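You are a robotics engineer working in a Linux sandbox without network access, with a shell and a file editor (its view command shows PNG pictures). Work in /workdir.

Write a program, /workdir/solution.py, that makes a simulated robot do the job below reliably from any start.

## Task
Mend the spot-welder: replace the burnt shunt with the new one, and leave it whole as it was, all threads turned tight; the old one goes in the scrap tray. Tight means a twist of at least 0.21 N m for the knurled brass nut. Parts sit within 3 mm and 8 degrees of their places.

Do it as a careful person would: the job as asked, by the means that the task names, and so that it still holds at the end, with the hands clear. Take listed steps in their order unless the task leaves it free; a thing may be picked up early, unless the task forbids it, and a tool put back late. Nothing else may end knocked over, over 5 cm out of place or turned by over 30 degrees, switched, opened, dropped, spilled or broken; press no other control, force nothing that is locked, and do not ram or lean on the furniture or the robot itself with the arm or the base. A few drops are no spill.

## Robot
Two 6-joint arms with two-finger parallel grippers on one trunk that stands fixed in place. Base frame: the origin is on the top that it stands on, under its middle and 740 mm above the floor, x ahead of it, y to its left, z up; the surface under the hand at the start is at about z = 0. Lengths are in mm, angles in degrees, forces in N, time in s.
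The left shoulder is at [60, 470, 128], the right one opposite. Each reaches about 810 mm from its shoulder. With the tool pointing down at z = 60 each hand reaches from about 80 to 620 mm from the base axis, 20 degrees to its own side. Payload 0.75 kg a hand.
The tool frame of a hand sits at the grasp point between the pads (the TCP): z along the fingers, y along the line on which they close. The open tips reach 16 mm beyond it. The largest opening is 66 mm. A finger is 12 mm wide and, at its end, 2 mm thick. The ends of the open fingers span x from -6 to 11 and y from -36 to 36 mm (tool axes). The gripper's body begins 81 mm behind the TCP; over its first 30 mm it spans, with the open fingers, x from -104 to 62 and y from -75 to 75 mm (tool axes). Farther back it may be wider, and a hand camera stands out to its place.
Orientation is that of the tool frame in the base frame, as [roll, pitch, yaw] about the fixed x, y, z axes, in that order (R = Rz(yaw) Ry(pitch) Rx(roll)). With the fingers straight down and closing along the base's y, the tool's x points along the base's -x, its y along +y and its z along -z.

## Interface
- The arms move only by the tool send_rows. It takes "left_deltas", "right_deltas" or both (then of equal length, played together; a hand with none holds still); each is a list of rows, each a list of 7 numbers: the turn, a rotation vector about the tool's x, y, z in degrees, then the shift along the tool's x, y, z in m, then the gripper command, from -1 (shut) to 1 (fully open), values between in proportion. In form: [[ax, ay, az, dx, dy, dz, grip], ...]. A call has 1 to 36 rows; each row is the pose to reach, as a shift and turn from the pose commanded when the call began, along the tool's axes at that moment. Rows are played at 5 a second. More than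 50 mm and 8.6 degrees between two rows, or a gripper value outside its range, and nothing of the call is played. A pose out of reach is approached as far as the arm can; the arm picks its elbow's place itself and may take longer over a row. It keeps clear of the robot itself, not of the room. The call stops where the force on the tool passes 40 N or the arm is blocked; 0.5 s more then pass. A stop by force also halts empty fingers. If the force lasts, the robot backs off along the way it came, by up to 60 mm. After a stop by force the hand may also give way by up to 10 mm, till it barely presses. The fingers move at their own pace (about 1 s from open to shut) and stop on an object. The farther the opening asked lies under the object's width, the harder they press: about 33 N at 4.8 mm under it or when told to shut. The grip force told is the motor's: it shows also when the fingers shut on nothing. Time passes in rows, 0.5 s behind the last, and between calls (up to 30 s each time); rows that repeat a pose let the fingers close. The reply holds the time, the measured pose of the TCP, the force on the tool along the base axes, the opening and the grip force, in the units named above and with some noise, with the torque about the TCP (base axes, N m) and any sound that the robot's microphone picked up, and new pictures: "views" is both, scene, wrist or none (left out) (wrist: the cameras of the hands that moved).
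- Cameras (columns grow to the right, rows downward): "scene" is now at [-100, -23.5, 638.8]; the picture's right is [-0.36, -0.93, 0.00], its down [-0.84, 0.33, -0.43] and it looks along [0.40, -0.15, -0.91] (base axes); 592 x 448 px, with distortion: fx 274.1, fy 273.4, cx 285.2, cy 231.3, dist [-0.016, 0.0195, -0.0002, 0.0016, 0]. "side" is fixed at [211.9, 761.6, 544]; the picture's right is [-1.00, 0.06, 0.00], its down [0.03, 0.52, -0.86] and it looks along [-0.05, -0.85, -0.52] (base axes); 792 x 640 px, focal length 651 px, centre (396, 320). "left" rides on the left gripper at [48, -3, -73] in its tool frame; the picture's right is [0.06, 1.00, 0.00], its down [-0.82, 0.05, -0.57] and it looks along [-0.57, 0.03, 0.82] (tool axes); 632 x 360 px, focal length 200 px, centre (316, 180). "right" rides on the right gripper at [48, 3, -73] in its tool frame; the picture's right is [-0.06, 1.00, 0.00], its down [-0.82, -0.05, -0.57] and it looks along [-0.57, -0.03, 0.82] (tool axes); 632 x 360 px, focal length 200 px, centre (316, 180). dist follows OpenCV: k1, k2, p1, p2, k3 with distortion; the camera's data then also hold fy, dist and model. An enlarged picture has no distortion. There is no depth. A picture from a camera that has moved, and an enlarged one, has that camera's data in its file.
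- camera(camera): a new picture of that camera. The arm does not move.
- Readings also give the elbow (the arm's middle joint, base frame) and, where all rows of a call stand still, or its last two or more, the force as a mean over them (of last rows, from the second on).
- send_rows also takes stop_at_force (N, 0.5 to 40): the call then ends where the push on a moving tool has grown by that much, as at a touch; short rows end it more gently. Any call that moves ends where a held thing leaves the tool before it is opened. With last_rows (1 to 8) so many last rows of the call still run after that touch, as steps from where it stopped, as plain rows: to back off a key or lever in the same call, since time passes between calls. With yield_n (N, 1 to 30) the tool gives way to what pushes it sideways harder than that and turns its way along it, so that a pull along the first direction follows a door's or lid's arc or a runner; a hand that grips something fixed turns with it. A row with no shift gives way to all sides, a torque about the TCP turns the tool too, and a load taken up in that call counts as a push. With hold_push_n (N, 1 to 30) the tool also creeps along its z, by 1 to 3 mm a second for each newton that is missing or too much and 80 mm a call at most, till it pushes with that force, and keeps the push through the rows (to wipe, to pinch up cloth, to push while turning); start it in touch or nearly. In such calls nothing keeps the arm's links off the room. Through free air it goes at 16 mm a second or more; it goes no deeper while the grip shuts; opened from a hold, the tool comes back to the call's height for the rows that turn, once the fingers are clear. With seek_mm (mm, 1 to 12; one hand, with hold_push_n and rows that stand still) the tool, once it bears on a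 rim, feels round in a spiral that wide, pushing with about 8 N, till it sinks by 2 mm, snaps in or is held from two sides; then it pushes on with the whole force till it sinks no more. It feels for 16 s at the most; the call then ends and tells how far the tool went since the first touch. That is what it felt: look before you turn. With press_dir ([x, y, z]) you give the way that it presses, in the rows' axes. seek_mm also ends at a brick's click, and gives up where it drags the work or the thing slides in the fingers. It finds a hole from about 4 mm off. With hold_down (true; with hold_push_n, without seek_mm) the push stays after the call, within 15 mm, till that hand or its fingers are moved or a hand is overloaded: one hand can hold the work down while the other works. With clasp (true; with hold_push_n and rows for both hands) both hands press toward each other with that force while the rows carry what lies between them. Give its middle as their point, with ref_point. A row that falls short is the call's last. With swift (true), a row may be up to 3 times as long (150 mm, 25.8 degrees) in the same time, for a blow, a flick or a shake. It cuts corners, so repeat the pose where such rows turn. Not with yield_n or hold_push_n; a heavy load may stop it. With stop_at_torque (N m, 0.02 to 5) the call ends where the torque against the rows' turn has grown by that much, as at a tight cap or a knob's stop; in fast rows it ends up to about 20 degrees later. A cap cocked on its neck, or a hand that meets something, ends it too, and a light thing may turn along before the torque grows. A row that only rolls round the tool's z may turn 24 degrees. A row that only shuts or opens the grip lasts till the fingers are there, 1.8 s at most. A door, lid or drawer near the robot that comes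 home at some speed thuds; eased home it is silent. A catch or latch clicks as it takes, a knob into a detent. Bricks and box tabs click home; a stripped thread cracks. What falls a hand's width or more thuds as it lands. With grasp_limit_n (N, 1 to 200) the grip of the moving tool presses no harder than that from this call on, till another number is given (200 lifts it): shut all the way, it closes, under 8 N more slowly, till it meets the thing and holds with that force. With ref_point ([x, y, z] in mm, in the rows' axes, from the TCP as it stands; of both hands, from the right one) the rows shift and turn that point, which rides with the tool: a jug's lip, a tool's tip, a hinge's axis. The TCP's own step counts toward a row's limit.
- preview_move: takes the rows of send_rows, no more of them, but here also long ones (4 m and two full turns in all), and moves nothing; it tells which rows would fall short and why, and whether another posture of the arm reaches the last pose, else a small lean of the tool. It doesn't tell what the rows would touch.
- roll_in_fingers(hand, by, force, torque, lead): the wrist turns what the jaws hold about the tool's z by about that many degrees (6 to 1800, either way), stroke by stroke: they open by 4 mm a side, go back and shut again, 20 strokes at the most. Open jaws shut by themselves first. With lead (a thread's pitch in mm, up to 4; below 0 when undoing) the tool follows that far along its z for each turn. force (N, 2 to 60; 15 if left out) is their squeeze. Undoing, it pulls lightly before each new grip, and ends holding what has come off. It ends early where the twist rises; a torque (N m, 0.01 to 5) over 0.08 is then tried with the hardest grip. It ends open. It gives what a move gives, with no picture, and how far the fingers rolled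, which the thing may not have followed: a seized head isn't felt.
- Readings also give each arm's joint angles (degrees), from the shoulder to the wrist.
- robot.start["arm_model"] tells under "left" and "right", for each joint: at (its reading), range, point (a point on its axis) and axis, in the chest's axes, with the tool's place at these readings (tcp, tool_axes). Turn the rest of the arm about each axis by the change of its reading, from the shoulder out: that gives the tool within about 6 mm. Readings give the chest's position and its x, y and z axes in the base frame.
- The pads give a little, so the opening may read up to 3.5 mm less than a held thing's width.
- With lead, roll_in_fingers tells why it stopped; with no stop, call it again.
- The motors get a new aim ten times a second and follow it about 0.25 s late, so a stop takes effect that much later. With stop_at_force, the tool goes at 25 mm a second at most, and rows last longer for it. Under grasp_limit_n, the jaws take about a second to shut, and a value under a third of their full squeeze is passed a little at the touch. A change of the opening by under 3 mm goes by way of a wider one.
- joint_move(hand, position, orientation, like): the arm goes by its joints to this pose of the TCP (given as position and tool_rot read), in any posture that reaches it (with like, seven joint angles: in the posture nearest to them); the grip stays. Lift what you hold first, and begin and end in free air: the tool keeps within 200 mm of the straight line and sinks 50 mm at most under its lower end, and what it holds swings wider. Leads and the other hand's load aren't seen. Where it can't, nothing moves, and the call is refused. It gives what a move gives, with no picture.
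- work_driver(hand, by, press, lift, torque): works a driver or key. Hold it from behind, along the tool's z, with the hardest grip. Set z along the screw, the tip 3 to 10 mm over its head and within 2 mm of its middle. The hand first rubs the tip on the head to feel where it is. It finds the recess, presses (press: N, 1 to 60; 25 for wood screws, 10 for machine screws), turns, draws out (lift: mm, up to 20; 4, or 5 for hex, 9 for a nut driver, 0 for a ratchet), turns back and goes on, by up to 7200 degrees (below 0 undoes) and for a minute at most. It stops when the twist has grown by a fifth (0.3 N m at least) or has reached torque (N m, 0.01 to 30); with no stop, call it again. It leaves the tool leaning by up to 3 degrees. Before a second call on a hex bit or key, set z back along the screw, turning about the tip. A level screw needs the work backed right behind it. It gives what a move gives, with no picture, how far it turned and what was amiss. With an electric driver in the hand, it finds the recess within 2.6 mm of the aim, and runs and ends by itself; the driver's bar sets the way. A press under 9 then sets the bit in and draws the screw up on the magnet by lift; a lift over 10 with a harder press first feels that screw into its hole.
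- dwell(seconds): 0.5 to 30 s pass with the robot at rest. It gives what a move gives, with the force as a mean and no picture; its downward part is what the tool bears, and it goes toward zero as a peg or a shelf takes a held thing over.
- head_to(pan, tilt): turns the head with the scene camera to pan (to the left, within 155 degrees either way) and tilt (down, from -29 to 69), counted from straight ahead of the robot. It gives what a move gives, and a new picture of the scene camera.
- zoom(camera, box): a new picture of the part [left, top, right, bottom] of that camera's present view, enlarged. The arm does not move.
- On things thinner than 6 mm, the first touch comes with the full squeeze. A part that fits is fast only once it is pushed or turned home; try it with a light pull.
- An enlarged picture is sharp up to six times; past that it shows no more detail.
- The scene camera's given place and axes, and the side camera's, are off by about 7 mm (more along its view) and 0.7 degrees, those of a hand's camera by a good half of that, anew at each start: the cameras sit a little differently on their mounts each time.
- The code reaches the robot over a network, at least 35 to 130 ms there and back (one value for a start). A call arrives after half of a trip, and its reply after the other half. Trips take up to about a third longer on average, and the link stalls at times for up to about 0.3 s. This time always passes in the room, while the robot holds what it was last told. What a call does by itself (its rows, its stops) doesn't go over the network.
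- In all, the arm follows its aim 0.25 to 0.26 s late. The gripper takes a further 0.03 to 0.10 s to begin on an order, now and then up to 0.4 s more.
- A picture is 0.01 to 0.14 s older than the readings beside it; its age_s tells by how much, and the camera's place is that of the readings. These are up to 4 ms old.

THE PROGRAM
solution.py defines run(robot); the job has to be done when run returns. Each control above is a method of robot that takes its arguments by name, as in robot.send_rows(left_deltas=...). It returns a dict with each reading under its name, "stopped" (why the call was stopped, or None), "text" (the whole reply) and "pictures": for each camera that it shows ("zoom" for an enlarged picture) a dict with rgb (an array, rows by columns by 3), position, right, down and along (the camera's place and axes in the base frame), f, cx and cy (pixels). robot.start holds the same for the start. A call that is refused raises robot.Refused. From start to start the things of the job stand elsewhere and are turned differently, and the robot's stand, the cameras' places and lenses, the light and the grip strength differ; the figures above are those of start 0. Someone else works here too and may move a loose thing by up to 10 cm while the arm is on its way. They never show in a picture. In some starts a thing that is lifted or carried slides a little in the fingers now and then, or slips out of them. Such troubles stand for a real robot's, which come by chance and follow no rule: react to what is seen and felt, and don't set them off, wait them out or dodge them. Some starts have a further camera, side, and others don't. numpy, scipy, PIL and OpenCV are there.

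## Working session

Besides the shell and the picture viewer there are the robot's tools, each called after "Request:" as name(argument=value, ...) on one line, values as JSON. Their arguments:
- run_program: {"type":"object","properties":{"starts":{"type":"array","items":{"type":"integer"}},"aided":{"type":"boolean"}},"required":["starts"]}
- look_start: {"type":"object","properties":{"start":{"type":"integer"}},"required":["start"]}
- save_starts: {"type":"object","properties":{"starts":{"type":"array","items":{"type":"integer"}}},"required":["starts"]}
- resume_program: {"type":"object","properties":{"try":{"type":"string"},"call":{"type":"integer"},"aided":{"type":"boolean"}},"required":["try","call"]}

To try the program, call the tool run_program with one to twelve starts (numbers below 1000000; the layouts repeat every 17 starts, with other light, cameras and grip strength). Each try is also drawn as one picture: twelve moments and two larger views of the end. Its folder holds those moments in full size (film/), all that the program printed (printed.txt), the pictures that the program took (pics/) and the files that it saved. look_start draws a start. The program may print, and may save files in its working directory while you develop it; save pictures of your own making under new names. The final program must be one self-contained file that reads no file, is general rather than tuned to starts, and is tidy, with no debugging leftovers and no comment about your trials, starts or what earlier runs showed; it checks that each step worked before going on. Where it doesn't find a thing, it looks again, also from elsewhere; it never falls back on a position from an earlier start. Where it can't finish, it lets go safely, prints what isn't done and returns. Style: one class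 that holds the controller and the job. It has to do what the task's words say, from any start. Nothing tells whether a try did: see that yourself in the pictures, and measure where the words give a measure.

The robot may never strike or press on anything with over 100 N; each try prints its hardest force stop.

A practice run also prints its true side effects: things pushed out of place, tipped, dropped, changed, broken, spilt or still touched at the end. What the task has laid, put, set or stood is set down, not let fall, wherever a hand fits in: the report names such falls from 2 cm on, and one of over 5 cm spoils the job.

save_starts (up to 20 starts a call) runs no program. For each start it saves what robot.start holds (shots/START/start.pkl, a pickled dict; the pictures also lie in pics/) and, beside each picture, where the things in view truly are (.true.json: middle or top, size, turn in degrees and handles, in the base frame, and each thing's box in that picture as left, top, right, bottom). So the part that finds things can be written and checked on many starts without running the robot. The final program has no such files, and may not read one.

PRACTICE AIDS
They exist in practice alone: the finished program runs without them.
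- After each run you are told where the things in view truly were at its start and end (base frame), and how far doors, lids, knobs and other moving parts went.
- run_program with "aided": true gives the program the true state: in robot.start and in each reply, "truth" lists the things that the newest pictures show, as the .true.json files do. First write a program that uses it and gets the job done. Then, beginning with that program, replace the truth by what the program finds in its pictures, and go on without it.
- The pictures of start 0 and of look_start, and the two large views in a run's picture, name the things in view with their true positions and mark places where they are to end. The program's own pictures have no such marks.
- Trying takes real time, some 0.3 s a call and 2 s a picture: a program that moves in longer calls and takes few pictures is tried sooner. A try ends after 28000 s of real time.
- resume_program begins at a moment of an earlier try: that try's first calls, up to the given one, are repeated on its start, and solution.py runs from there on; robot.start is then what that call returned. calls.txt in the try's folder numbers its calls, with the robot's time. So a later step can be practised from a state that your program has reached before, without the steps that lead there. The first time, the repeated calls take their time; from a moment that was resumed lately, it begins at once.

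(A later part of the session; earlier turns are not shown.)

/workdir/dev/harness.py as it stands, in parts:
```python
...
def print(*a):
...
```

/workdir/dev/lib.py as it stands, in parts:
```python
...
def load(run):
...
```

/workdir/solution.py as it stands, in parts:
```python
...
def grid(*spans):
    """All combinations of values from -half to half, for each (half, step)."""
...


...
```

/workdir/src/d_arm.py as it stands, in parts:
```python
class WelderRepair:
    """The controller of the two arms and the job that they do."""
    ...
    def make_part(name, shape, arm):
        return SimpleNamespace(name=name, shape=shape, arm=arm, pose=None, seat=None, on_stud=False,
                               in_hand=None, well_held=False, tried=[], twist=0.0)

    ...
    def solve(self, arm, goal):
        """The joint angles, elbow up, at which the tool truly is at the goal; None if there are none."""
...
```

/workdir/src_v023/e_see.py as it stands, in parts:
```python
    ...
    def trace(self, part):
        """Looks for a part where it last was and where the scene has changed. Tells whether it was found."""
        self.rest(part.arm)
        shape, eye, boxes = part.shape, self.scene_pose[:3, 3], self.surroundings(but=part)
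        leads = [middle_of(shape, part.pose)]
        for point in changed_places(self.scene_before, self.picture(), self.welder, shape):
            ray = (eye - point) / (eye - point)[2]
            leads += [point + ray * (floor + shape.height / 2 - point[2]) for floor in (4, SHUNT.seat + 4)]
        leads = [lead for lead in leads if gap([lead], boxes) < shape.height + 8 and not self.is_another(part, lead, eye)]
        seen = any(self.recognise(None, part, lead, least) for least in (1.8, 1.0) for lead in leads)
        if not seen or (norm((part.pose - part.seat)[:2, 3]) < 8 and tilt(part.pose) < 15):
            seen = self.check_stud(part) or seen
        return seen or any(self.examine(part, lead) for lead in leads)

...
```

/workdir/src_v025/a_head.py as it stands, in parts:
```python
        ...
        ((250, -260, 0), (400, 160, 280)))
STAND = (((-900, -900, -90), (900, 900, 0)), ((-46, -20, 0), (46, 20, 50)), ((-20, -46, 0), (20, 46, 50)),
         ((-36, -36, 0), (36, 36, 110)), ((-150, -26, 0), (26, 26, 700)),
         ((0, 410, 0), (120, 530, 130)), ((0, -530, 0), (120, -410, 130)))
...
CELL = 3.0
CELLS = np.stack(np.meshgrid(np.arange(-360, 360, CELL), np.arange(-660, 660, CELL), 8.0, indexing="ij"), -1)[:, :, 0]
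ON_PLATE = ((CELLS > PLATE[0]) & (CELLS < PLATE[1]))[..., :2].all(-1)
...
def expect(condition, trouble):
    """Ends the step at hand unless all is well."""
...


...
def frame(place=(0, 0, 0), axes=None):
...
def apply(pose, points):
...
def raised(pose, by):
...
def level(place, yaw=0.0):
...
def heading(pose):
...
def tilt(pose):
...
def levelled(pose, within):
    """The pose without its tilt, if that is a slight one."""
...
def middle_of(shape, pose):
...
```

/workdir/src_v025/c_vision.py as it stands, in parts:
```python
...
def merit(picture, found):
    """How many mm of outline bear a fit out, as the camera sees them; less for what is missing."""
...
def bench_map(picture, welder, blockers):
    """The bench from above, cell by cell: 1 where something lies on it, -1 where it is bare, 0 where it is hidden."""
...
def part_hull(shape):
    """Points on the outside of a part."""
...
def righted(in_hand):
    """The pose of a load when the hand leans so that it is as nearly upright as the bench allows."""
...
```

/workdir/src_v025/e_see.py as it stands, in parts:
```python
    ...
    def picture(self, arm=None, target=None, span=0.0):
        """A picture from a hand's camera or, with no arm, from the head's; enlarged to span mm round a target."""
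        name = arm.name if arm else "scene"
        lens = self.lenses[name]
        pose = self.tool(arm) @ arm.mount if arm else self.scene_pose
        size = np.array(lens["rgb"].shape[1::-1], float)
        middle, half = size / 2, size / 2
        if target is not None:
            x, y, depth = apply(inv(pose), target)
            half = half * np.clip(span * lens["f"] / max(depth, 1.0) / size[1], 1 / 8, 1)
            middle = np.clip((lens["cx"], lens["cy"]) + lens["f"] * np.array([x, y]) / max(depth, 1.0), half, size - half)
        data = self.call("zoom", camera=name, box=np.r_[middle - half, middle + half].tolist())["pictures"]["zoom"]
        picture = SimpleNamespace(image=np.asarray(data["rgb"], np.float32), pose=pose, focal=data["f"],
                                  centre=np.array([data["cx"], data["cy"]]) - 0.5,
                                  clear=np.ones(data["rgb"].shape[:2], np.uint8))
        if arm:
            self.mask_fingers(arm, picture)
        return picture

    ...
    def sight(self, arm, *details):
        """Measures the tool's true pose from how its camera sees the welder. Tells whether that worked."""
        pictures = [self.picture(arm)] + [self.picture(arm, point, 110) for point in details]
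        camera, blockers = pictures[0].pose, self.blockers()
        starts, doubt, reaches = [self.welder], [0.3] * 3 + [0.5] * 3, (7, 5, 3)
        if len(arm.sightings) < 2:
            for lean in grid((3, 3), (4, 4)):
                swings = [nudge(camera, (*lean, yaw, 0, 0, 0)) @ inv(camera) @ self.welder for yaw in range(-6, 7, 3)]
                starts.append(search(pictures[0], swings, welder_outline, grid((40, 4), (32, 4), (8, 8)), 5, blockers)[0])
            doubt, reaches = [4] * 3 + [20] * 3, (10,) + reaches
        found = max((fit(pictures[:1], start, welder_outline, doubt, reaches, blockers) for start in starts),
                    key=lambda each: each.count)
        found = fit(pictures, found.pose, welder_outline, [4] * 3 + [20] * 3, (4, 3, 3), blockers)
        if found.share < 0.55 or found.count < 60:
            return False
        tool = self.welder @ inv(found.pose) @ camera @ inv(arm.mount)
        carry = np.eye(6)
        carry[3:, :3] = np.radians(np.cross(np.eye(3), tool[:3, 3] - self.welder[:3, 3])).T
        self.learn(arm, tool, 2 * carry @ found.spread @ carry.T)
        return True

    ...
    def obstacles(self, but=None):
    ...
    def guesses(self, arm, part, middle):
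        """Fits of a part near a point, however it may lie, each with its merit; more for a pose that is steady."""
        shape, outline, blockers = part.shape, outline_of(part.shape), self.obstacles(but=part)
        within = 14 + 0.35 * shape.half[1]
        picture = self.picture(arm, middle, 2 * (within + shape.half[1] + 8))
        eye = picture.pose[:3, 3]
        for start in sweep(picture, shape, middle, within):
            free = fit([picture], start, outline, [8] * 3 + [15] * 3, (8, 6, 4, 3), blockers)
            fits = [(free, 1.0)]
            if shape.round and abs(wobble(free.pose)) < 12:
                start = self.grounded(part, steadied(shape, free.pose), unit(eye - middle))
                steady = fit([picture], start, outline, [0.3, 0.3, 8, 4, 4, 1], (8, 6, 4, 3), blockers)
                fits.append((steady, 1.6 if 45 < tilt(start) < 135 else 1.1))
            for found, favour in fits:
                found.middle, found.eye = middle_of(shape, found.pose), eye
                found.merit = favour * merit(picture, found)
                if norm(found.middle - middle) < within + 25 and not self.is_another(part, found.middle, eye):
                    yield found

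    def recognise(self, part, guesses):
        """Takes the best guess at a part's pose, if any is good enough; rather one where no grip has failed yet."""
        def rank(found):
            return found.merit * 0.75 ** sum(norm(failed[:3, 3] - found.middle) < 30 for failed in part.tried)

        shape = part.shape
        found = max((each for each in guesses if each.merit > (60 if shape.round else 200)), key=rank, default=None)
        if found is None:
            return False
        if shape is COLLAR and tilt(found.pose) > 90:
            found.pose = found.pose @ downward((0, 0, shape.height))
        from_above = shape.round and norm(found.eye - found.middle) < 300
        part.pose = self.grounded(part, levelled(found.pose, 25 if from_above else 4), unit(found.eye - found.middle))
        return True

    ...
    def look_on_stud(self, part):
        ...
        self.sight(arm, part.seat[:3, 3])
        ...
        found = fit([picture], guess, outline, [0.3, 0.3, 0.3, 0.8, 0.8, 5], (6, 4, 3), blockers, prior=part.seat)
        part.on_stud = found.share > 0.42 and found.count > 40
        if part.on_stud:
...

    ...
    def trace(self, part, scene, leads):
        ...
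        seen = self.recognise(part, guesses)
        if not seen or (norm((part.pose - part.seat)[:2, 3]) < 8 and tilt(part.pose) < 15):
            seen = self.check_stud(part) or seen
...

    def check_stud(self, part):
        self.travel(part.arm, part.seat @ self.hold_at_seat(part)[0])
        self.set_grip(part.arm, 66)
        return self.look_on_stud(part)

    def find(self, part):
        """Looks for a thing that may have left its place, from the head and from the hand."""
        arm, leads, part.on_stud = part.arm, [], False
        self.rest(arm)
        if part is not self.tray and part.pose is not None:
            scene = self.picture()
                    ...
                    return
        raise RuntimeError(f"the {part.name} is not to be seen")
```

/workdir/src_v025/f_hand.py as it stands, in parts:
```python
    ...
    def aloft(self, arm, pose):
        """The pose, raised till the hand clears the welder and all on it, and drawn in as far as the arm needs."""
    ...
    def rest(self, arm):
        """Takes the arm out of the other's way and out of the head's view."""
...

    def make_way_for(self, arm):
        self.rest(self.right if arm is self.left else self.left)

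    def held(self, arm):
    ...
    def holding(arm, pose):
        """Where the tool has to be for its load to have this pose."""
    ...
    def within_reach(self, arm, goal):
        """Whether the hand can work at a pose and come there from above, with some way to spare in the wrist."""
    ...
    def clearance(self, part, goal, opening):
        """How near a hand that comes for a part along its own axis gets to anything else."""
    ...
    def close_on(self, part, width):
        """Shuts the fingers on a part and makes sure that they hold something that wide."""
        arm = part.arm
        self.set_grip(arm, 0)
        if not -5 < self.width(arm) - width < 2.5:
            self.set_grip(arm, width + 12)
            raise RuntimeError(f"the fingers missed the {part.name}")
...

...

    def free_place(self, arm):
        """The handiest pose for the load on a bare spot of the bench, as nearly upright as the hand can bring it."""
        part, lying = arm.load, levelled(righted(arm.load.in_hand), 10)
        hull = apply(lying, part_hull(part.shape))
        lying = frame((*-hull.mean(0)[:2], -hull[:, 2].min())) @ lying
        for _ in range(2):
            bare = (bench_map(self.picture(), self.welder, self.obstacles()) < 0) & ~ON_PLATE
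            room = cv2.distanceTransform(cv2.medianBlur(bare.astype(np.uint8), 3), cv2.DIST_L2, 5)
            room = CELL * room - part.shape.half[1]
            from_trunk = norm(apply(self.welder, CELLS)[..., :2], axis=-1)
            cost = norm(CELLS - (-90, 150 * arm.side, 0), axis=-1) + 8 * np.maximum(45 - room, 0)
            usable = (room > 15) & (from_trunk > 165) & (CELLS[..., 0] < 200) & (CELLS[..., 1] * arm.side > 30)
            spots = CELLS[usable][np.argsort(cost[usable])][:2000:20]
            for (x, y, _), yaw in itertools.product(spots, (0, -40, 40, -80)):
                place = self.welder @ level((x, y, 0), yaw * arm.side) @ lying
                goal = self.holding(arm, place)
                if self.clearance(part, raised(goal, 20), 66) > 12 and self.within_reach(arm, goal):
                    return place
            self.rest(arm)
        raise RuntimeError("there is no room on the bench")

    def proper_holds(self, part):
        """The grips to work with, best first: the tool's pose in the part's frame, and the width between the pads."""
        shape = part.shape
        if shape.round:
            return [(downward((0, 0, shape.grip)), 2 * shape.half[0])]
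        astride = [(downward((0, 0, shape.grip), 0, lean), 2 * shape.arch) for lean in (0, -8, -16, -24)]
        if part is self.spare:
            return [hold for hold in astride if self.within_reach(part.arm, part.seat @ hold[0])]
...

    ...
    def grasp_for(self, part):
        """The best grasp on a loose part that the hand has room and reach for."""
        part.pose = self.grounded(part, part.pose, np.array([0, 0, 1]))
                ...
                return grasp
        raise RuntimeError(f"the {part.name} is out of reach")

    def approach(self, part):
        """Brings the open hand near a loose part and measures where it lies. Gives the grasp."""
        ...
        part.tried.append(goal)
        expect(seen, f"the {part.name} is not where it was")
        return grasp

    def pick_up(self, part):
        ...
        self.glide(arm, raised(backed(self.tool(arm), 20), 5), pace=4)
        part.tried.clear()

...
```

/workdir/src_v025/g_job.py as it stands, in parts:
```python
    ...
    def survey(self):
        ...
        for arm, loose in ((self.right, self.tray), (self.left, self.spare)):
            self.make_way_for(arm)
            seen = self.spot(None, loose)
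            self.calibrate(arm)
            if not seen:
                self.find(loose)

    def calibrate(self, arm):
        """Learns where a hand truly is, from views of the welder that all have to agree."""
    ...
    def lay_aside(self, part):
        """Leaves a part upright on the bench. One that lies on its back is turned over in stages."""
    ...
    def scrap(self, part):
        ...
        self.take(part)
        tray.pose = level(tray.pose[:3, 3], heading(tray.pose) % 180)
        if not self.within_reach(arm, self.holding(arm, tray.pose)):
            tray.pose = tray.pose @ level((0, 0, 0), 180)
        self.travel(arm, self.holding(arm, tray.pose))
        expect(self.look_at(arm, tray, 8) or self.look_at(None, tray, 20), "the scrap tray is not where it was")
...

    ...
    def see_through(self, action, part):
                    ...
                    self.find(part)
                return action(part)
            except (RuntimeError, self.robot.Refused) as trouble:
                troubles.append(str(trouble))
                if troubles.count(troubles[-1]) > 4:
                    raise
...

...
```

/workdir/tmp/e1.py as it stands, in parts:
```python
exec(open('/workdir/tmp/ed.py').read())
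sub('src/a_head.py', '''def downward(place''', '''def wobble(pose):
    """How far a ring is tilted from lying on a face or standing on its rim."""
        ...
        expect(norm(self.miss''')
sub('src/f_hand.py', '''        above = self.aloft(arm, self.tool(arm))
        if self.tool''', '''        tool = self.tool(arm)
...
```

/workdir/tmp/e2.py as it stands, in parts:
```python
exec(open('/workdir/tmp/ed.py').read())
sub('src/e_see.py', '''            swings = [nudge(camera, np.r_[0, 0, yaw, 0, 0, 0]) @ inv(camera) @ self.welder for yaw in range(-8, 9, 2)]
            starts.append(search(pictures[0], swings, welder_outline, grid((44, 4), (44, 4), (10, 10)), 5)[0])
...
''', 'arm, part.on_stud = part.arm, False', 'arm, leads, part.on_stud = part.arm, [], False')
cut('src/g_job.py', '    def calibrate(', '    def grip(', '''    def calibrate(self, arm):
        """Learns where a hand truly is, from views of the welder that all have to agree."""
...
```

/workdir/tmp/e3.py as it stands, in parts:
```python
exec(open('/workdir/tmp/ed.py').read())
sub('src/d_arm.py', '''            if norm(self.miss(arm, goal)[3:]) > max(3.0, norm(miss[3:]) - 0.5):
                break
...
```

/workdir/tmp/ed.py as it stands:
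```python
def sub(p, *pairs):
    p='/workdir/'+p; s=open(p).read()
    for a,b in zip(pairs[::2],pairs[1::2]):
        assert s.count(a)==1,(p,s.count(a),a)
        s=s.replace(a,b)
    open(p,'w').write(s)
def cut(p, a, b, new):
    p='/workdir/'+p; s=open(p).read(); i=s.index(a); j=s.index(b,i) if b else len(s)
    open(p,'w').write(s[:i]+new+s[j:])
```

View /workdir/tmp/m.jpg

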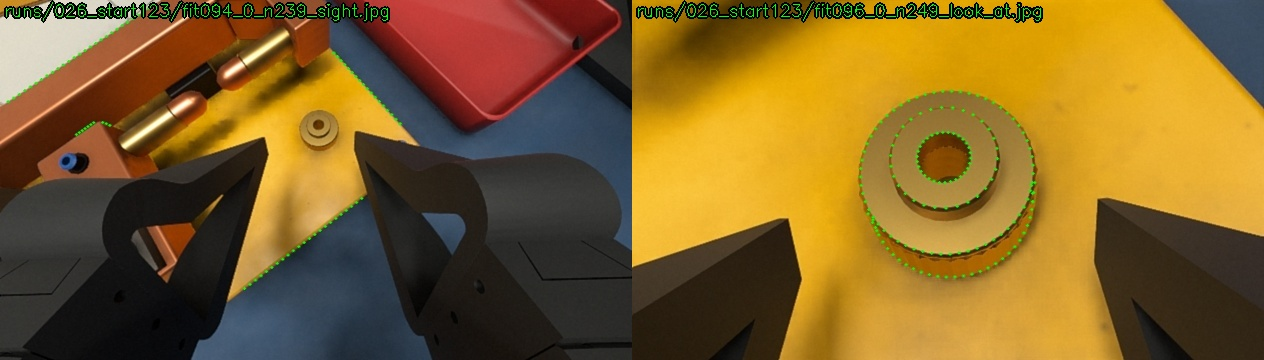

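```bash
cd /workdir && cat > tmp/e4.py <<'EOF'
exec(open('/workdir/tmp/ed.py').read())
sub('src/a_head.py', '''((-46, -20, 0), (46, 20, 50)), ((-20, -46, 0), (20, 46, 50)),
         ((-36, -36, 0), (36, 36, 110)), ((-150, -26, 0), (26, 26, 700)),''', '''((-54, -28, 0), (54, 28, 56)), ((-28, -54, 0), (28, 54, 56)),
         ((-43, -43, 0), (43, 43, 110)), ((-150, -26, 0), (26, 26, 700)),''')
sub('src/d_arm.py', '''arm=arm, pose=None, seat=None, on_stud=False,
                               in_hand=None, well_held=False, tried=[], twist=0.0)''', '''arm=arm, owner=arm, pose=None, seat=None, on_stud=False,
                               in_hand=None, well_held=False, tried=[], refuted=[], twist=0.0)''')
cut('src/e_see.py', '    def recognise(', '        if found is None', '''    def recognise(self, part, guesses):
        """Takes the best guess at a part's pose. Tells whether any was good enough."""
        shape = part.shape
        good = [each for each in guesses if each.merit > (60 if shape.round else 200)]
        found = max(good, key=lambda each: each.merit, default=None)
''')
sub('src/e_see.py', '''                found.merit = favour * merit(picture, found)
''', '''                refuted = sum(norm(middle_of(shape, pose) - found.middle) < 40 and abs(tilt(pose) - tilt(found.pose)) < 20
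                              for pose in part.refuted)
                found.merit = favour * 0.6 ** refuted * merit(picture, found)
''',
'''each with its merit; more for a pose that is steady."""''', '''each with its merit.

        A pose counts for more if it is a steady one, and for less if a closer look has not borne out its like.
        """''',
'part.on_stud = found.share > 0.42 and', 'part.on_stud = found.share > (0.44 if part.shape.round else 0.65) and',
'if not seen or (norm((part.pose - part.seat)[:2, 3]) < 8 and tilt(part.pose) < 15):', 'if not seen or norm(middle_of(part.shape, part.pose)[:2] - part.seat[:2, 3]) < 25:',
'''        raise RuntimeError(f"the {part.name} is not to be seen")''', '''        part.refuted.clear()
        raise RuntimeError(f"the {part.name} is not to be seen")''')
sub('src/f_hand.py', '''    def make_way_for(self, arm):
        self.rest(self.right if arm is self.left else self.left)
''', '''    def other(self, arm):
        return self.right if arm is self.left else self.left
''',
'''        raise RuntimeError(f"the {part.name} is out of reach")

    def approach''', '''        self.rest(part.arm)
        part.arm = self.other(part.arm)
        raise RuntimeError(f"the {part.name} is out of the {self.other(part.arm).name} hand's reach")

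    def approach''',
'''that the hand has room and reach for."""''', '''that the hand has room and reach for; with none, the other hand is to try."""''',
'''        expect(seen, f"the {part.name} is not where it was")
''', '''        if not seen:
            part.refuted.append(part.pose)
            raise RuntimeError(f"the {part.name} is not where it was")
''',
'        part.tried.clear()', '        part.tried, part.refuted = [], []')
cut('src/f_hand.py', '    def free_place', '    def proper_holds', '''    def free_place(self, arm):
        """The handiest pose for the load on a bare spot of the bench, as nearly upright as the hand can bring it.

        A part that is the other hand's to work with is laid between the two.
        """
        part, lying = arm.load, levelled(righted(arm.load.in_hand), 10)
        hull, bench = apply(lying, part_hull(part.shape)), apply(self.welder, CELLS)[..., :2]
        lying = frame((*-hull.mean(0)[:2], -hull[:, 2].min())) @ lying
        handy = apply(self.welder, (-90, 150 * arm.side, 0))[:2] * (1, arm is part.owner)
        usable = (norm(bench, axis=-1) > 125) & (CELLS[..., 0] < 200) & ~ON_PLATE
        if arm is part.owner:
            usable &= (norm(bench, axis=-1) > 165) & (CELLS[..., 1] * arm.side > 30)
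        for _ in range(2):
            bare = (bench_map(self.picture(), self.welder, self.obstacles()) < 0) & ~ON_PLATE
            room = cv2.distanceTransform(cv2.medianBlur(bare.astype(np.uint8), 3), cv2.DIST_L2, 5)
            room = CELL * room - part.shape.half[1]
            cost, free = norm(bench - handy, axis=-1) + 8 * np.maximum(45 - room, 0), usable & (room > 15)
            spots = CELLS[free][np.argsort(cost[free])][:4000:20]
            for (x, y, _), yaw in itertools.product(spots, (0, -40, 40, -80, 80, -130, 130, 180)):
                place = self.welder @ level((x, y, 0), yaw * arm.side) @ lying
                goal = self.holding(arm, place)
                if self.clearance(part, raised(goal, 20), 66) > 12 and self.within_reach(arm, goal):
                    if arm is part.owner or self.within_reach(part.owner, goal):
                        return place
            self.rest(arm)
        raise RuntimeError("there is no room on the bench")

''')
sub('src/g_job.py', 'self.make_way_for(arm)', 'self.rest(self.other(arm))',
'''        tray.pose = level(tray.pose[:3, 3], heading(tray.pose) % 180)
        if not self.within_reach(arm, self.holding(arm, tray.pose)):
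            tray.pose = tray.pose @ level((0, 0, 0), 180)
''', '''
        def ease(pose):
            goal = self.holding(arm, pose)
            return self.within_reach(arm, goal), self.solve(arm, self.aloft(arm, goal)) is not None

        tray.pose = max((level(tray.pose[:3, 3], heading(tray.pose) % 180 + yaw) for yaw in (0, 180)), key=ease)
''',
'''                return action(part)
''', '''                if part.arm is not part.owner:
                    self.lay_aside(part)
                    self.rest(part.arm)
                    part.arm = part.owner
                return action(part)
''', 'troubles.count(troubles[-1]) > 4', 'troubles.count(troubles[-1]) > 5')
sub('src/e_see.py', '''    def check_stud(self, part):
''', '''    def check_stud(self, part):
        if part.arm is not part.owner:
            self.rest(part.arm)
            part.arm = part.owner
''',
'''        arm, leads, part.on_stud = part.arm, [], False
        self.rest(arm)
''', '''        leads, part.on_stud = [], False
        self.rest(part.arm)
''', '''                return
            self.rest(arm)
''', '''                return
        arm = part.arm
        self.rest(arm)
''')
EOF
python3 tmp/e4.py; cat > tmp/t20.py <<'EOF'
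exec(open('/workdir/dev/lib.py').read())
start = pickle.load(open(sorted(glob.glob('/workdir/shots/*/start.pkl'))[0], 'rb'))
for X, Y in itertools.product((163, 213, 263), (-60, -10, 40, 90)):
    w = WelderRepair(SimpleNamespace(start=start)); w.welder = level((X, Y, 0)); q = w.burnt; arm = w.right; q.seat = w.welder @ frame((0, 0, 62)); row = []
    for hold, _ in w.proper_holds(q)[:3]:
        arm.load = None; seat = w.within_reach(arm, q.seat @ hold)
        arm.load = q; q.in_hand = inv(hold); r = []
        for yaw in (90, 270):
            goal = w.holding(arm, w.welder @ level((40, -355, 0), yaw))
            r.append('%d%d%d' % (w.within_reach(arm, goal), w.solve(arm, w.aloft(arm, goal)) is not None, w.solve(arm, goal) is not None))
        row.append(('S' if seat else '-') + ':' + '/'.join(r))
    print(X, Y, *row)
EOF
python3 tmp/t20.py; awk 'length>120{print FILENAME": "FNR}' src/*.py
```

```text
163 -60 S:111/111 S:011/111 S:111/111
163 -10 S:111/111 S:111/111 S:111/111
163 40 S:111/111 S:111/111 S:111/111
163 90 S:111/111 S:111/111 -:111/111
213 -60 S:111/111 S:011/111 S:111/111
213 -10 S:111/111 S:111/111 S:111/111
213 40 S:111/111 S:111/111 S:111/111
213 90 S:111/111 S:111/111 -:111/111
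263 -60 S:111/111 S:011/111 S:111/111
263 -10 S:111/111 S:111/111 S:111/111
263 40 S:111/111 S:111/111 -:111/111
263 90 S:111/111 S:111/111 -:111/111
src/e_see.py: 18
src/e_see.py: 74
src/e_see.py: 160
```

```bash
cd /workdir && cat > tmp/t21.py <<'EOF'
exec(open('/workdir/dev/lib.py').read())
start = pickle.load(open(sorted(glob.glob('/workdir/shots/*/start.pkl'))[0], 'rb'))
d = load('026_start123')[658]
w = WelderRepair(SimpleNamespace(start=start)); w.welder = d['welder']; arm = w.right; q = w.burnt
for p, (name, pose, held) in zip(w.parts, d['parts']): p.pose = pose; print(name, pose[:3, 3], round(tilt(pose)), held)
tool = d['pose'] @ inv(d['mount']); arm.load = q; q.in_hand = inv(tool) @ q.pose
print('limits', arm.limits.T); print('tool', tool[:3, 3], w.solve(arm, tool)); a = w.aloft(arm, tool); print('aloft', a[:3, 3], w.solve(arm, a))
for yaw in (89, 269):
    goal = w.holding(arm, w.welder @ level((43, -355, 0), yaw)); print(yaw, w.within_reach(arm, goal), w.solve(arm, goal), w.aloft(arm, goal)[:3, 3], w.solve(arm, w.aloft(arm, goal)))
EOF
python3 tmp/t21.py; grep -c "def other" src/f_hand.py
```

```text
left nut [287.34 496.86 222.13] 44 False
right nut [ 214.03 -533.85   15.03] 90 False
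left collar [ 52.79 185.11   1.25] 0 False
right collar [  47.26 -158.63    2.26] 0 False
burnt shunt [168.98  32.96  98.34] 18 True
new shunt [326.1  431.2    0.02] 0 False
limits [[-175. -104.    2. -175. -105. -175.]
 [ 175.   70.  178.  175.  126.  175.]]
tool [181.35  39.67 149.26] [ 70.45  31.04  61.62  16.44  83.02 160.26]
aloft [161.47 -16.33 328.79] [ 70.45  26.1   34.18  17.91 114.04 169.81]
89 True [ 34.03  -6.05 135.92  12.86  67.1   29.49] [ 205.01 -322.65  312.49] [ 34.02 -17.66  94.53  13.54 118.89  41.2 ]
269 True [ 65.07 -24.21 152.47 -25.9   46.81 -95.6 ] [ 199.04 -321.58  312.49] [  65.07  -34.16  106.62  -18.82   99.08 -117.05]
1
```

```bash
cd /workdir && cat > tmp/e5.py <<'EOF'
exec(open('/workdir/tmp/ed.py').read())
sub('src/e_see.py', '''            half = half * np.clip(span * lens["f"] / max(depth, 1.0) / size[1], 1 / 8, 1)
            middle = np.clip((lens["cx"], lens["cy"]) + lens["f"] * np.array([x, y]) / max(depth, 1.0), half, size - half)
''', '''            scale = lens["f"] / max(depth, 1.0)
            half = half * np.clip(span * scale / size[1], 1 / 8, 1)
            middle = np.clip((lens["cx"] + scale * x, lens["cy"] + scale * y), half, size - half)
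''', '''            for lean in grid((3, 3), (4, 4)):
''', '''            shifts = grid((40, 4), (32, 4), (8, 8))
            for lean in grid((3, 3), (4, 4)):
''', 'welder_outline, grid((40, 4), (32, 4), (8, 8)), 5, blockers)', 'welder_outline, shifts, 5, blockers)',
'''                refuted = sum(norm(middle_of(shape, pose) - found.middle) < 40 and abs(tilt(pose) - tilt(found.pose)) < 20
                              for pose in part.refuted)
''', '''                refuted = sum(abs(tilt(pose) - tilt(found.pose)) < 20 for pose in part.refuted
                              if norm(middle_of(shape, pose) - found.middle) < 40)
''')
EOF
python3 tmp/e5.py; dev/mk.sh; awk 'length>120{print FILENAME": "FNR}' solution.py; python3 -m pyflakes solution.py 2>&1 | head; wc -l solution.py; tail -5 solution.py; grep -n -i -E "truth|pickle|open\(" solution.py; python3 - <<'EOF'
import ast, re
s=open('/workdir/solution.py').read(); t=ast.parse(s)
names=[n.name for n in ast.walk(t) if isinstance(n,(ast.FunctionDef,))]+[x.id for n in t.body if isinstance(n,ast.Assign) for x in ast.walk(n.targets[0]) if isinstance(x,ast.Name)]
print('unused', [n for n in names if len(re.findall(r'\b'+n+r'\b',s))<2])
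EOF
cp -r src src_v027
```

```text
python3.13: No module named pyflakes
1638 solution.py
        self.withdraw()


def run(robot):
    WelderRepair(robot).mend()
unused ['__init__']
```

Request:
run_program(starts=[2006,2007,2008,2009,2010,2011,2012,2013,2014,2015], aided=false)

```text
start 2006: the program ran to its end; ended at 1201 s after 690 calls; force stops 0; side effects: none; picture: runs/027_start2006/film.png
truly, at the start (base frame, mm): new shunt middle [88.0, 121.0, 26.0], turned -96.0 degrees; pressure collar middle [263.0, 105.0, 74.0], turned -90.0 degrees; pressure collar middle [263.0, -25.0, 74.0], turned -90.0 degrees; knurled brass nut middle [263.0, 105.0, 88.0], turned -90.0 degrees; knurled brass nut middle [263.0, -25.0, 88.0], turned -90.0 degrees; burnt shunt middle [263.0, 40.0, 88.0], turned -90.0 degrees; scrap tray top [303.0, -315.0, 4.0], turned -90.0 degrees; scrap tray middle [303.0, -315.0, 15.0], turned -90.0 degrees; leaflet middle [578.0, -45.0, 133.0], turned -103.0 degrees
truly, at the end (base frame, mm): new shunt middle [264.0, 40.0, 88.0], turned 90.0 degrees; pressure collar middle [264.0, 105.0, 73.0], turned -44.0 degrees; pressure collar middle [263.0, -24.0, 73.0], turned -147.0 degrees; knurled brass nut middle [263.0, 105.0, 87.0], turned -51.0 degrees; knurled brass nut middle [263.0, -25.0, 87.0], turned 84.0 degrees; burnt shunt middle [302.0, -314.0, 30.0], turned 0.0 degrees; scrap tray top [303.0, -315.0, 4.0], turned -90.0 degrees; scrap tray middle [303.0, -315.0, 15.0], turned -90.0 degrees; mug middle [588.0, -430.0, 48.0], turned 50.0 degrees; dust mask middle [588.0, 510.0, 32.0], turned -70.0 degrees
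The welder is mended; the left nut took 0.39 N m, the right nut took 0.36 N m

start 2007: the program ran to its end; ended at 1214 s after 713 calls; force stops 0; side effects: none; picture: runs/027_start2007/film.png
truly, at the start (base frame, mm): new shunt middle [377.0, 237.0, 26.0], turned -43.0 degrees; pressure collar middle [263.0, 5.0, 74.0], turned -90.0 degrees; pressure collar middle [263.0, -125.0, 74.0], turned -90.0 degrees; knurled brass nut middle [263.0, 5.0, 88.0], turned -90.0 degrees; knurled brass nut middle [263.0, -125.0, 88.0], turned -90.0 degrees; burnt shunt middle [263.0, -60.0, 88.0], turned -90.0 degrees; scrap tray top [303.0, -415.0, 4.0], turned -90.0 degrees; leaflet middle [568.0, -105.0, 133.0], turned -94.0 degrees; scrap tray middle [303.0, -415.0, 15.0], turned -90.0 degrees
truly, at the end (base frame, mm): new shunt middle [263.0, -60.0, 88.0], turned 90.0 degrees; pressure collar middle [263.0, 6.0, 73.0], turned -35.0 degrees; pressure collar middle [264.0, -124.0, 73.0], turned -150.0 degrees; knurled brass nut middle [263.0, 5.0, 87.0], turned -57.0 degrees; knurled brass nut middle [263.0, -125.0, 87.0], turned 82.0 degrees; burnt shunt middle [304.0, -415.0, 30.0], turned 0.0 degrees; scrap tray top [303.0, -415.0, 4.0], turned -90.0 degrees; scrap tray middle [303.0, -415.0, 15.0], turned -90.0 degrees; mug middle [588.0, -530.0, 48.0], turned 50.0 degrees; dust mask middle [588.0, 410.0, 32.0], turned -70.0 degrees
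The welder is mended; the left nut took 0.39 N m, the right nut took 0.35 N m

start 2008: the program ran to its end; ended at 1192 s after 694 calls; force stops 0; side effects: none; picture: runs/027_start2008/film.png
truly, at the start (base frame, mm): new shunt middle [283.0, 305.0, 26.0], turned -151.0 degrees; pressure collar middle [263.0, 5.0, 74.0], turned -90.0 degrees; pressure collar middle [263.0, -125.0, 74.0], turned -90.0 degrees; knurled brass nut middle [263.0, 5.0, 88.0], turned -90.0 degrees; knurled brass nut middle [263.0, -125.0, 88.0], turned -90.0 degrees; burnt shunt middle [263.0, -60.0, 88.0], turned -90.0 degrees; scrap tray top [303.0, -415.0, 4.0], turned -90.0 degrees; leaflet middle [575.0, 37.0, 133.0], turned -103.0 degrees; scrap tray middle [303.0, -415.0, 15.0], turned -90.0 degrees
truly, at the end (base frame, mm): new shunt middle [263.0, -61.0, 88.0], turned -90.0 degrees; pressure collar middle [264.0, 5.0, 73.0], turned -39.0 degrees; pressure collar middle [264.0, -124.0, 73.0], turned -164.0 degrees; knurled brass nut middle [263.0, 5.0, 87.0], turned -58.0 degrees; knurled brass nut middle [263.0, -125.0, 87.0], turned 86.0 degrees; burnt shunt middle [303.0, -414.0, 30.0], turned 0.0 degrees; scrap tray top [303.0, -415.0, 4.0], turned -90.0 degrees; scrap tray middle [303.0, -415.0, 15.0], turned -90.0 degrees; mug middle [588.0, -530.0, 48.0], turned 50.0 degrees; dust mask middle [588.0, 410.0, 32.0], turned -70.0 degrees
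The welder is mended; the left nut took 0.34 N m, the right nut took 0.39 N m

start 2009: the program ran to its end; ended at 1212 s after 709 calls; force stops 0; side effects: none; picture: runs/027_start2009/film.png
truly, at the start (base frame, mm): new shunt middle [379.0, 278.0, 26.0], turned 20.0 degrees; pressure collar middle [263.0, 5.0, 74.0], turned -90.0 degrees; pressure collar middle [263.0, -125.0, 74.0], turned -90.0 degrees; knurled brass nut middle [263.0, 5.0, 88.0], turned -90.0 degrees; knurled brass nut middle [263.0, -125.0, 88.0], turned -90.0 degrees; burnt shunt middle [263.0, -60.0, 88.0], turned -90.0 degrees; scrap tray top [303.0, -415.0, 4.0], turned -90.0 degrees; leaflet middle [557.0, -188.0, 133.0], turned -91.0 degrees; scrap tray middle [303.0, -415.0, 15.0], turned -90.0 degrees
truly, at the end (base frame, mm): new shunt middle [263.0, -60.0, 88.0], turned 90.0 degrees; pressure collar middle [264.0, 5.0, 73.0], turned -31.0 degrees; pressure collar middle [263.0, -125.0, 73.0], turned -149.0 degrees; knurled brass nut middle [263.0, 5.0, 87.0], turned -79.0 degrees; knurled brass nut middle [263.0, -125.0, 87.0], turned 83.0 degrees; burnt shunt middle [304.0, -414.0, 30.0], turned 0.0 degrees; scrap tray top [303.0, -415.0, 4.0], turned -90.0 degrees; scrap tray middle [303.0, -415.0, 15.0], turned -90.0 degrees; mug middle [588.0, -530.0, 48.0], turned 50.0 degrees; dust mask middle [588.0, 410.0, 32.0], turned -70.0 degrees; leaflet middle [557.0, -188.0, 133.0], turned -91.0 degrees
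The welder is mended; the left nut took 0.35 N m, the right nut took 0.45 N m

start 2010: the program ran to its end; ended at 1313 s after 738 calls; force stops 0; side effects: none; picture: runs/027_start2010/film.png
truly, at the start (base frame, mm): new shunt middle [318.0, 439.0, 26.0], turned 50.0 degrees; pressure collar middle [163.0, 105.0, 74.0], turned -90.0 degrees; pressure collar middle [163.0, -25.0, 74.0], turned -90.0 degrees; knurled brass nut middle [163.0, 105.0, 88.0], turned -90.0 degrees; knurled brass nut middle [163.0, -25.0, 88.0], turned -90.0 degrees; burnt shunt middle [163.0, 40.0, 88.0], turned -90.0 degrees; scrap tray top [203.0, -315.0, 4.0], turned -90.0 degrees; mug middle [488.0, -430.0, 48.0], turned 50.0 degrees; leaflet middle [470.0, -4.0, 133.0], turned -83.0 degrees; scrap tray middle [203.0, -315.0, 15.0], turned -90.0 degrees; dust mask middle [488.0, 510.0, 32.0], turned -70.0 degrees
truly, at the end (base frame, mm): new shunt middle [163.0, 39.0, 88.0], turned 90.0 degrees; pressure collar middle [164.0, 104.0, 73.0], turned -37.0 degrees; pressure collar middle [164.0, -24.0, 73.0], turned -131.0 degrees; knurled brass nut middle [163.0, 105.0, 87.0], turned -52.0 degrees; knurled brass nut middle [163.0, -25.0, 87.0], turned 66.0 degrees; burnt shunt middle [199.0, -315.0, 30.0], turned 0.0 degrees; scrap tray top [203.0, -315.0, 4.0], turned -90.0 degrees; mug middle [488.0, -430.0, 48.0], turned 50.0 degrees; dust mask middle [488.0, 510.0, 32.0], turned -70.0 degrees; scrap tray middle [203.0, -315.0, 15.0], turned -90.0 degrees
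Starting the step over, as the right collar slipped from the fingers.
Starting the step over, as the right collar slipped from the fingers.
The welder is mended; the left nut took 0.39 N m, the right nut took 0.34 N m

start 2011: the program ran to its end; ended at 1290 s after 754 calls; force stops 0; side effects: none; picture: runs/027_start2011/film.png
truly, at the start (base frame, mm): new shunt middle [279.0, 409.0, 26.0], turned -159.0 degrees; pressure collar middle [213.0, 105.0, 74.0], turned -90.0 degrees; pressure collar middle [213.0, -25.0, 74.0], turned -90.0 degrees; knurled brass nut middle [213.0, 105.0, 88.0], turned -90.0 degrees; knurled brass nut middle [213.0, -25.0, 88.0], turned -90.0 degrees; burnt shunt middle [213.0, 40.0, 88.0], turned -90.0 degrees; scrap tray top [253.0, -315.0, 4.0], turned -90.0 degrees; leaflet middle [521.0, 115.0, 133.0], turned -101.0 degrees; scrap tray middle [253.0, -315.0, 15.0], turned -90.0 degrees; dust mask middle [538.0, 510.0, 32.0], turned -70.0 degrees
truly, at the end (base frame, mm): new shunt middle [213.0, 40.0, 88.0], turned -90.0 degrees; pressure collar middle [214.0, 105.0, 73.0], turned -30.0 degrees; pressure collar middle [214.0, -24.0, 73.0], turned 102.0 degrees; knurled brass nut middle [213.0, 105.0, 87.0], turned -64.0 degrees; knurled brass nut middle [213.0, -25.0, 87.0], turned 92.0 degrees; burnt shunt middle [255.0, -313.0, 30.0], turned 0.0 degrees; scrap tray top [253.0, -315.0, 4.0], turned -90.0 degrees; scrap tray middle [253.0, -315.0, 15.0], turned -90.0 degrees; dust mask middle [538.0, 510.0, 32.0], turned -70.0 degrees; mug middle [538.0, -430.0, 48.0], turned 50.0 degrees
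Starting the step over, as the right collar is not where it was.
The welder is mended; the left nut took 0.37 N m, the right nut took 0.38 N m

start 2012: the program ran to its end; ended at 1165 s after 679 calls; force stops 0; side effects: none; picture: runs/027_start2012/film.png
truly, at the start (base frame, mm): new shunt middle [278.0, 365.0, 26.0], turned -33.0 degrees; pressure collar middle [213.0, 105.0, 74.0], turned -90.0 degrees; pressure collar middle [213.0, -25.0, 74.0], turned -90.0 degrees; knurled brass nut middle [213.0, 105.0, 88.0], turned -90.0 degrees; knurled brass nut middle [213.0, -25.0, 88.0], turned -90.0 degrees; burnt shunt middle [213.0, 40.0, 88.0], turned -90.0 degrees; scrap tray top [253.0, -315.0, 4.0], turned -90.0 degrees; leaflet middle [538.0, -57.0, 133.0], turned -80.0 degrees; scrap tray middle [253.0, -315.0, 15.0], turned -90.0 degrees
truly, at the end (base frame, mm): new shunt middle [213.0, 40.0, 88.0], turned 90.0 degrees; pressure collar middle [214.0, 105.0, 73.0], turned -31.0 degrees; pressure collar middle [213.0, -24.0, 73.0], turned -120.0 degrees; knurled brass nut middle [213.0, 105.0, 87.0], turned -62.0 degrees; knurled brass nut middle [213.0, -25.0, 87.0], turned 68.0 degrees; burnt shunt middle [254.0, -315.0, 30.0], turned 0.0 degrees; scrap tray top [253.0, -315.0, 4.0], turned -90.0 degrees; scrap tray middle [253.0, -315.0, 15.0], turned -90.0 degrees; dust mask middle [538.0, 510.0, 32.0], turned -70.0 degrees; mug middle [538.0, -430.0, 48.0], turned 50.0 degrees
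The welder is mended; the left nut took 0.34 N m, the right nut took 0.35 N m

start 2013: the program ran to its end; ended at 1213 s after 685 calls; force stops 0; side effects: none; picture: runs/027_start2013/film.png
truly, at the start (base frame, mm): new shunt middle [241.0, 345.0, 26.0], turned 125.0 degrees; pressure collar middle [263.0, 55.0, 74.0], turned -90.0 degrees; pressure collar middle [263.0, -75.0, 74.0], turned -90.0 degrees; knurled brass nut middle [263.0, 55.0, 88.0], turned -90.0 degrees; knurled brass nut middle [263.0, -75.0, 88.0], turned -90.0 degrees; burnt shunt middle [263.0, -10.0, 88.0], turned -90.0 degrees; scrap tray top [303.0, -365.0, 4.0], turned -90.0 degrees; scrap tray middle [303.0, -365.0, 15.0], turned -90.0 degrees; leaflet middle [621.0, 62.0, 133.0], turned -89.0 degrees
truly, at the end (base frame, mm): new shunt middle [263.0, -10.0, 88.0], turned -90.0 degrees; pressure collar middle [263.0, 56.0, 73.0], turned -55.0 degrees; pressure collar middle [263.0, -75.0, 73.0], turned -149.0 degrees; knurled brass nut middle [263.0, 55.0, 87.0], turned -161.0 degrees; knurled brass nut middle [263.0, -75.0, 87.0], turned 83.0 degrees; burnt shunt middle [305.0, -364.0, 30.0], turned 0.0 degrees; scrap tray top [303.0, -365.0, 4.0], turned -90.0 degrees; scrap tray middle [303.0, -365.0, 15.0], turned -90.0 degrees; mug middle [588.0, -480.0, 48.0], turned 50.0 degrees; dust mask middle [588.0, 460.0, 32.0], turned -70.0 degrees
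Starting the step over, as the left collar is not where it was.
The welder is mended; the left nut took 0.38 N m, the right nut took 0.40 N m

start 2014: the program ran to its end; ended at 1194 s after 695 calls; force stops 0; side effects: none; picture: runs/027_start2014/film.png
truly, at the start (base frame, mm): new shunt middle [244.0, 359.0, 26.0], turned -152.0 degrees; pressure collar middle [263.0, 155.0, 74.0], turned -90.0 degrees; pressure collar middle [263.0, 25.0, 74.0], turned -90.0 degrees; knurled brass nut middle [263.0, 155.0, 88.0], turned -90.0 degrees; knurled brass nut middle [263.0, 25.0, 88.0], turned -90.0 degrees; burnt shunt middle [263.0, 90.0, 88.0], turned -90.0 degrees; scrap tray top [303.0, -265.0, 4.0], turned -90.0 degrees; scrap tray middle [303.0, -265.0, 15.0], turned -90.0 degrees; leaflet middle [614.0, 99.0, 133.0], turned -89.0 degrees
truly, at the end (base frame, mm): new shunt middle [264.0, 89.0, 88.0], turned -90.0 degrees; pressure collar middle [264.0, 154.0, 73.0], turned -75.0 degrees; pressure collar middle [264.0, 25.0, 73.0], turned -148.0 degrees; knurled brass nut middle [263.0, 155.0, 87.0], turned 127.0 degrees; knurled brass nut middle [263.0, 25.0, 87.0], turned 75.0 degrees; burnt shunt middle [304.0, -264.0, 30.0], turned 0.0 degrees; scrap tray top [303.0, -265.0, 4.0], turned -90.0 degrees; scrap tray middle [303.0, -265.0, 15.0], turned -90.0 degrees; dust mask middle [588.0, 560.0, 32.0], turned -70.0 degrees; mug middle [588.0, -380.0, 48.0], turned 50.0 degrees
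The welder is mended; the left nut took 0.48 N m, the right nut took 0.41 N m

start 2015: the program ran to its end; ended at 1188 s after 676 calls; force stops 0; side effects: none; picture: runs/027_start2015/film.png
truly, at the start (base frame, mm): new shunt middle [101.0, 249.0, 26.0], turned -121.0 degrees; pressure collar middle [263.0, 55.0, 74.0], turned -90.0 degrees; pressure collar middle [263.0, -75.0, 74.0], turned -90.0 degrees; knurled brass nut middle [263.0, 55.0, 88.0], turned -90.0 degrees; knurled brass nut middle [263.0, -75.0, 88.0], turned -90.0 degrees; burnt shunt middle [263.0, -10.0, 88.0], turned -90.0 degrees; scrap tray top [303.0, -365.0, 4.0], turned -90.0 degrees; leaflet middle [570.0, -118.0, 133.0], turned -88.0 degrees; scrap tray middle [303.0, -365.0, 15.0], turned -90.0 degrees
truly, at the end (base frame, mm): new shunt middle [264.0, -10.0, 88.0], turned -90.0 degrees; pressure collar middle [263.0, 54.0, 73.0], turned -14.0 degrees; pressure collar middle [263.0, -74.0, 73.0], turned -148.0 degrees; knurled brass nut middle [263.0, 55.0, 87.0], turned 142.0 degrees; knurled brass nut middle [263.0, -75.0, 87.0], turned 86.0 degrees; burnt shunt middle [304.0, -364.0, 30.0], turned 0.0 degrees; scrap tray top [303.0, -365.0, 4.0], turned -90.0 degrees; scrap tray middle [303.0, -365.0, 15.0], turned -90.0 degrees; mug middle [588.0, -480.0, 48.0], turned 50.0 degrees; dust mask middle [588.0, 460.0, 32.0], turned -70.0 degrees
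The welder is mended; the left nut took 0.40 N m, the right nut took 0.36 N m
```

```bash
cd /workdir && ls runs/027_start2010 runs/027_start2010/film && cp solution.py tmp/solution_027.py && md5sum solution.py
```

```text
runs/027_start2010:
calls.txt
film
film.png
pics
printed.txt
solution.py

runs/027_start2010/film:
00_0s.png
01_52s.png
02_89s.png
03_148s.png
04_211s.png
05_329s.png
06_455s.png
07_663s.png
08_777s.png
09_957s.png
10_1124s.png
11_1313s.png
fa266651f9624186c4684cce38c43ef3  solution.py
```

View /workdir/runs/027_start2010/film.png

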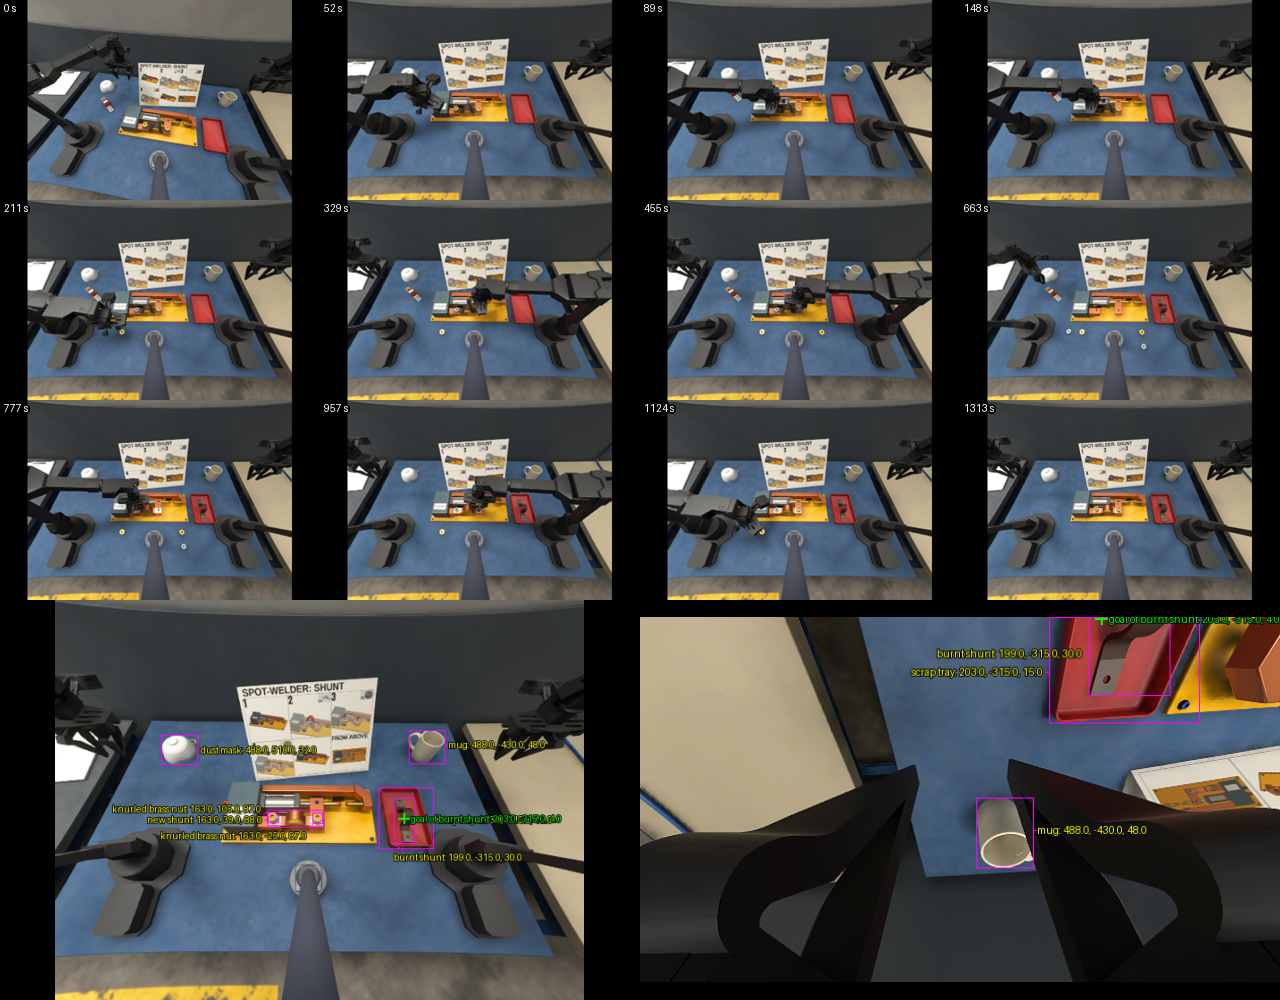

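```bash
cd /workdir && md5sum solution.py tmp/solution_027.py && wc -l solution.py && grep -n -i -E "truth|open\(|pickle|imwrite|\.save\(" solution.py | head
```

```text
fa266651f9624186c4684cce38c43ef3  solution.py
fa266651f9624186c4684cce38c43ef3  tmp/solution_027.py
1638 solution.py
```

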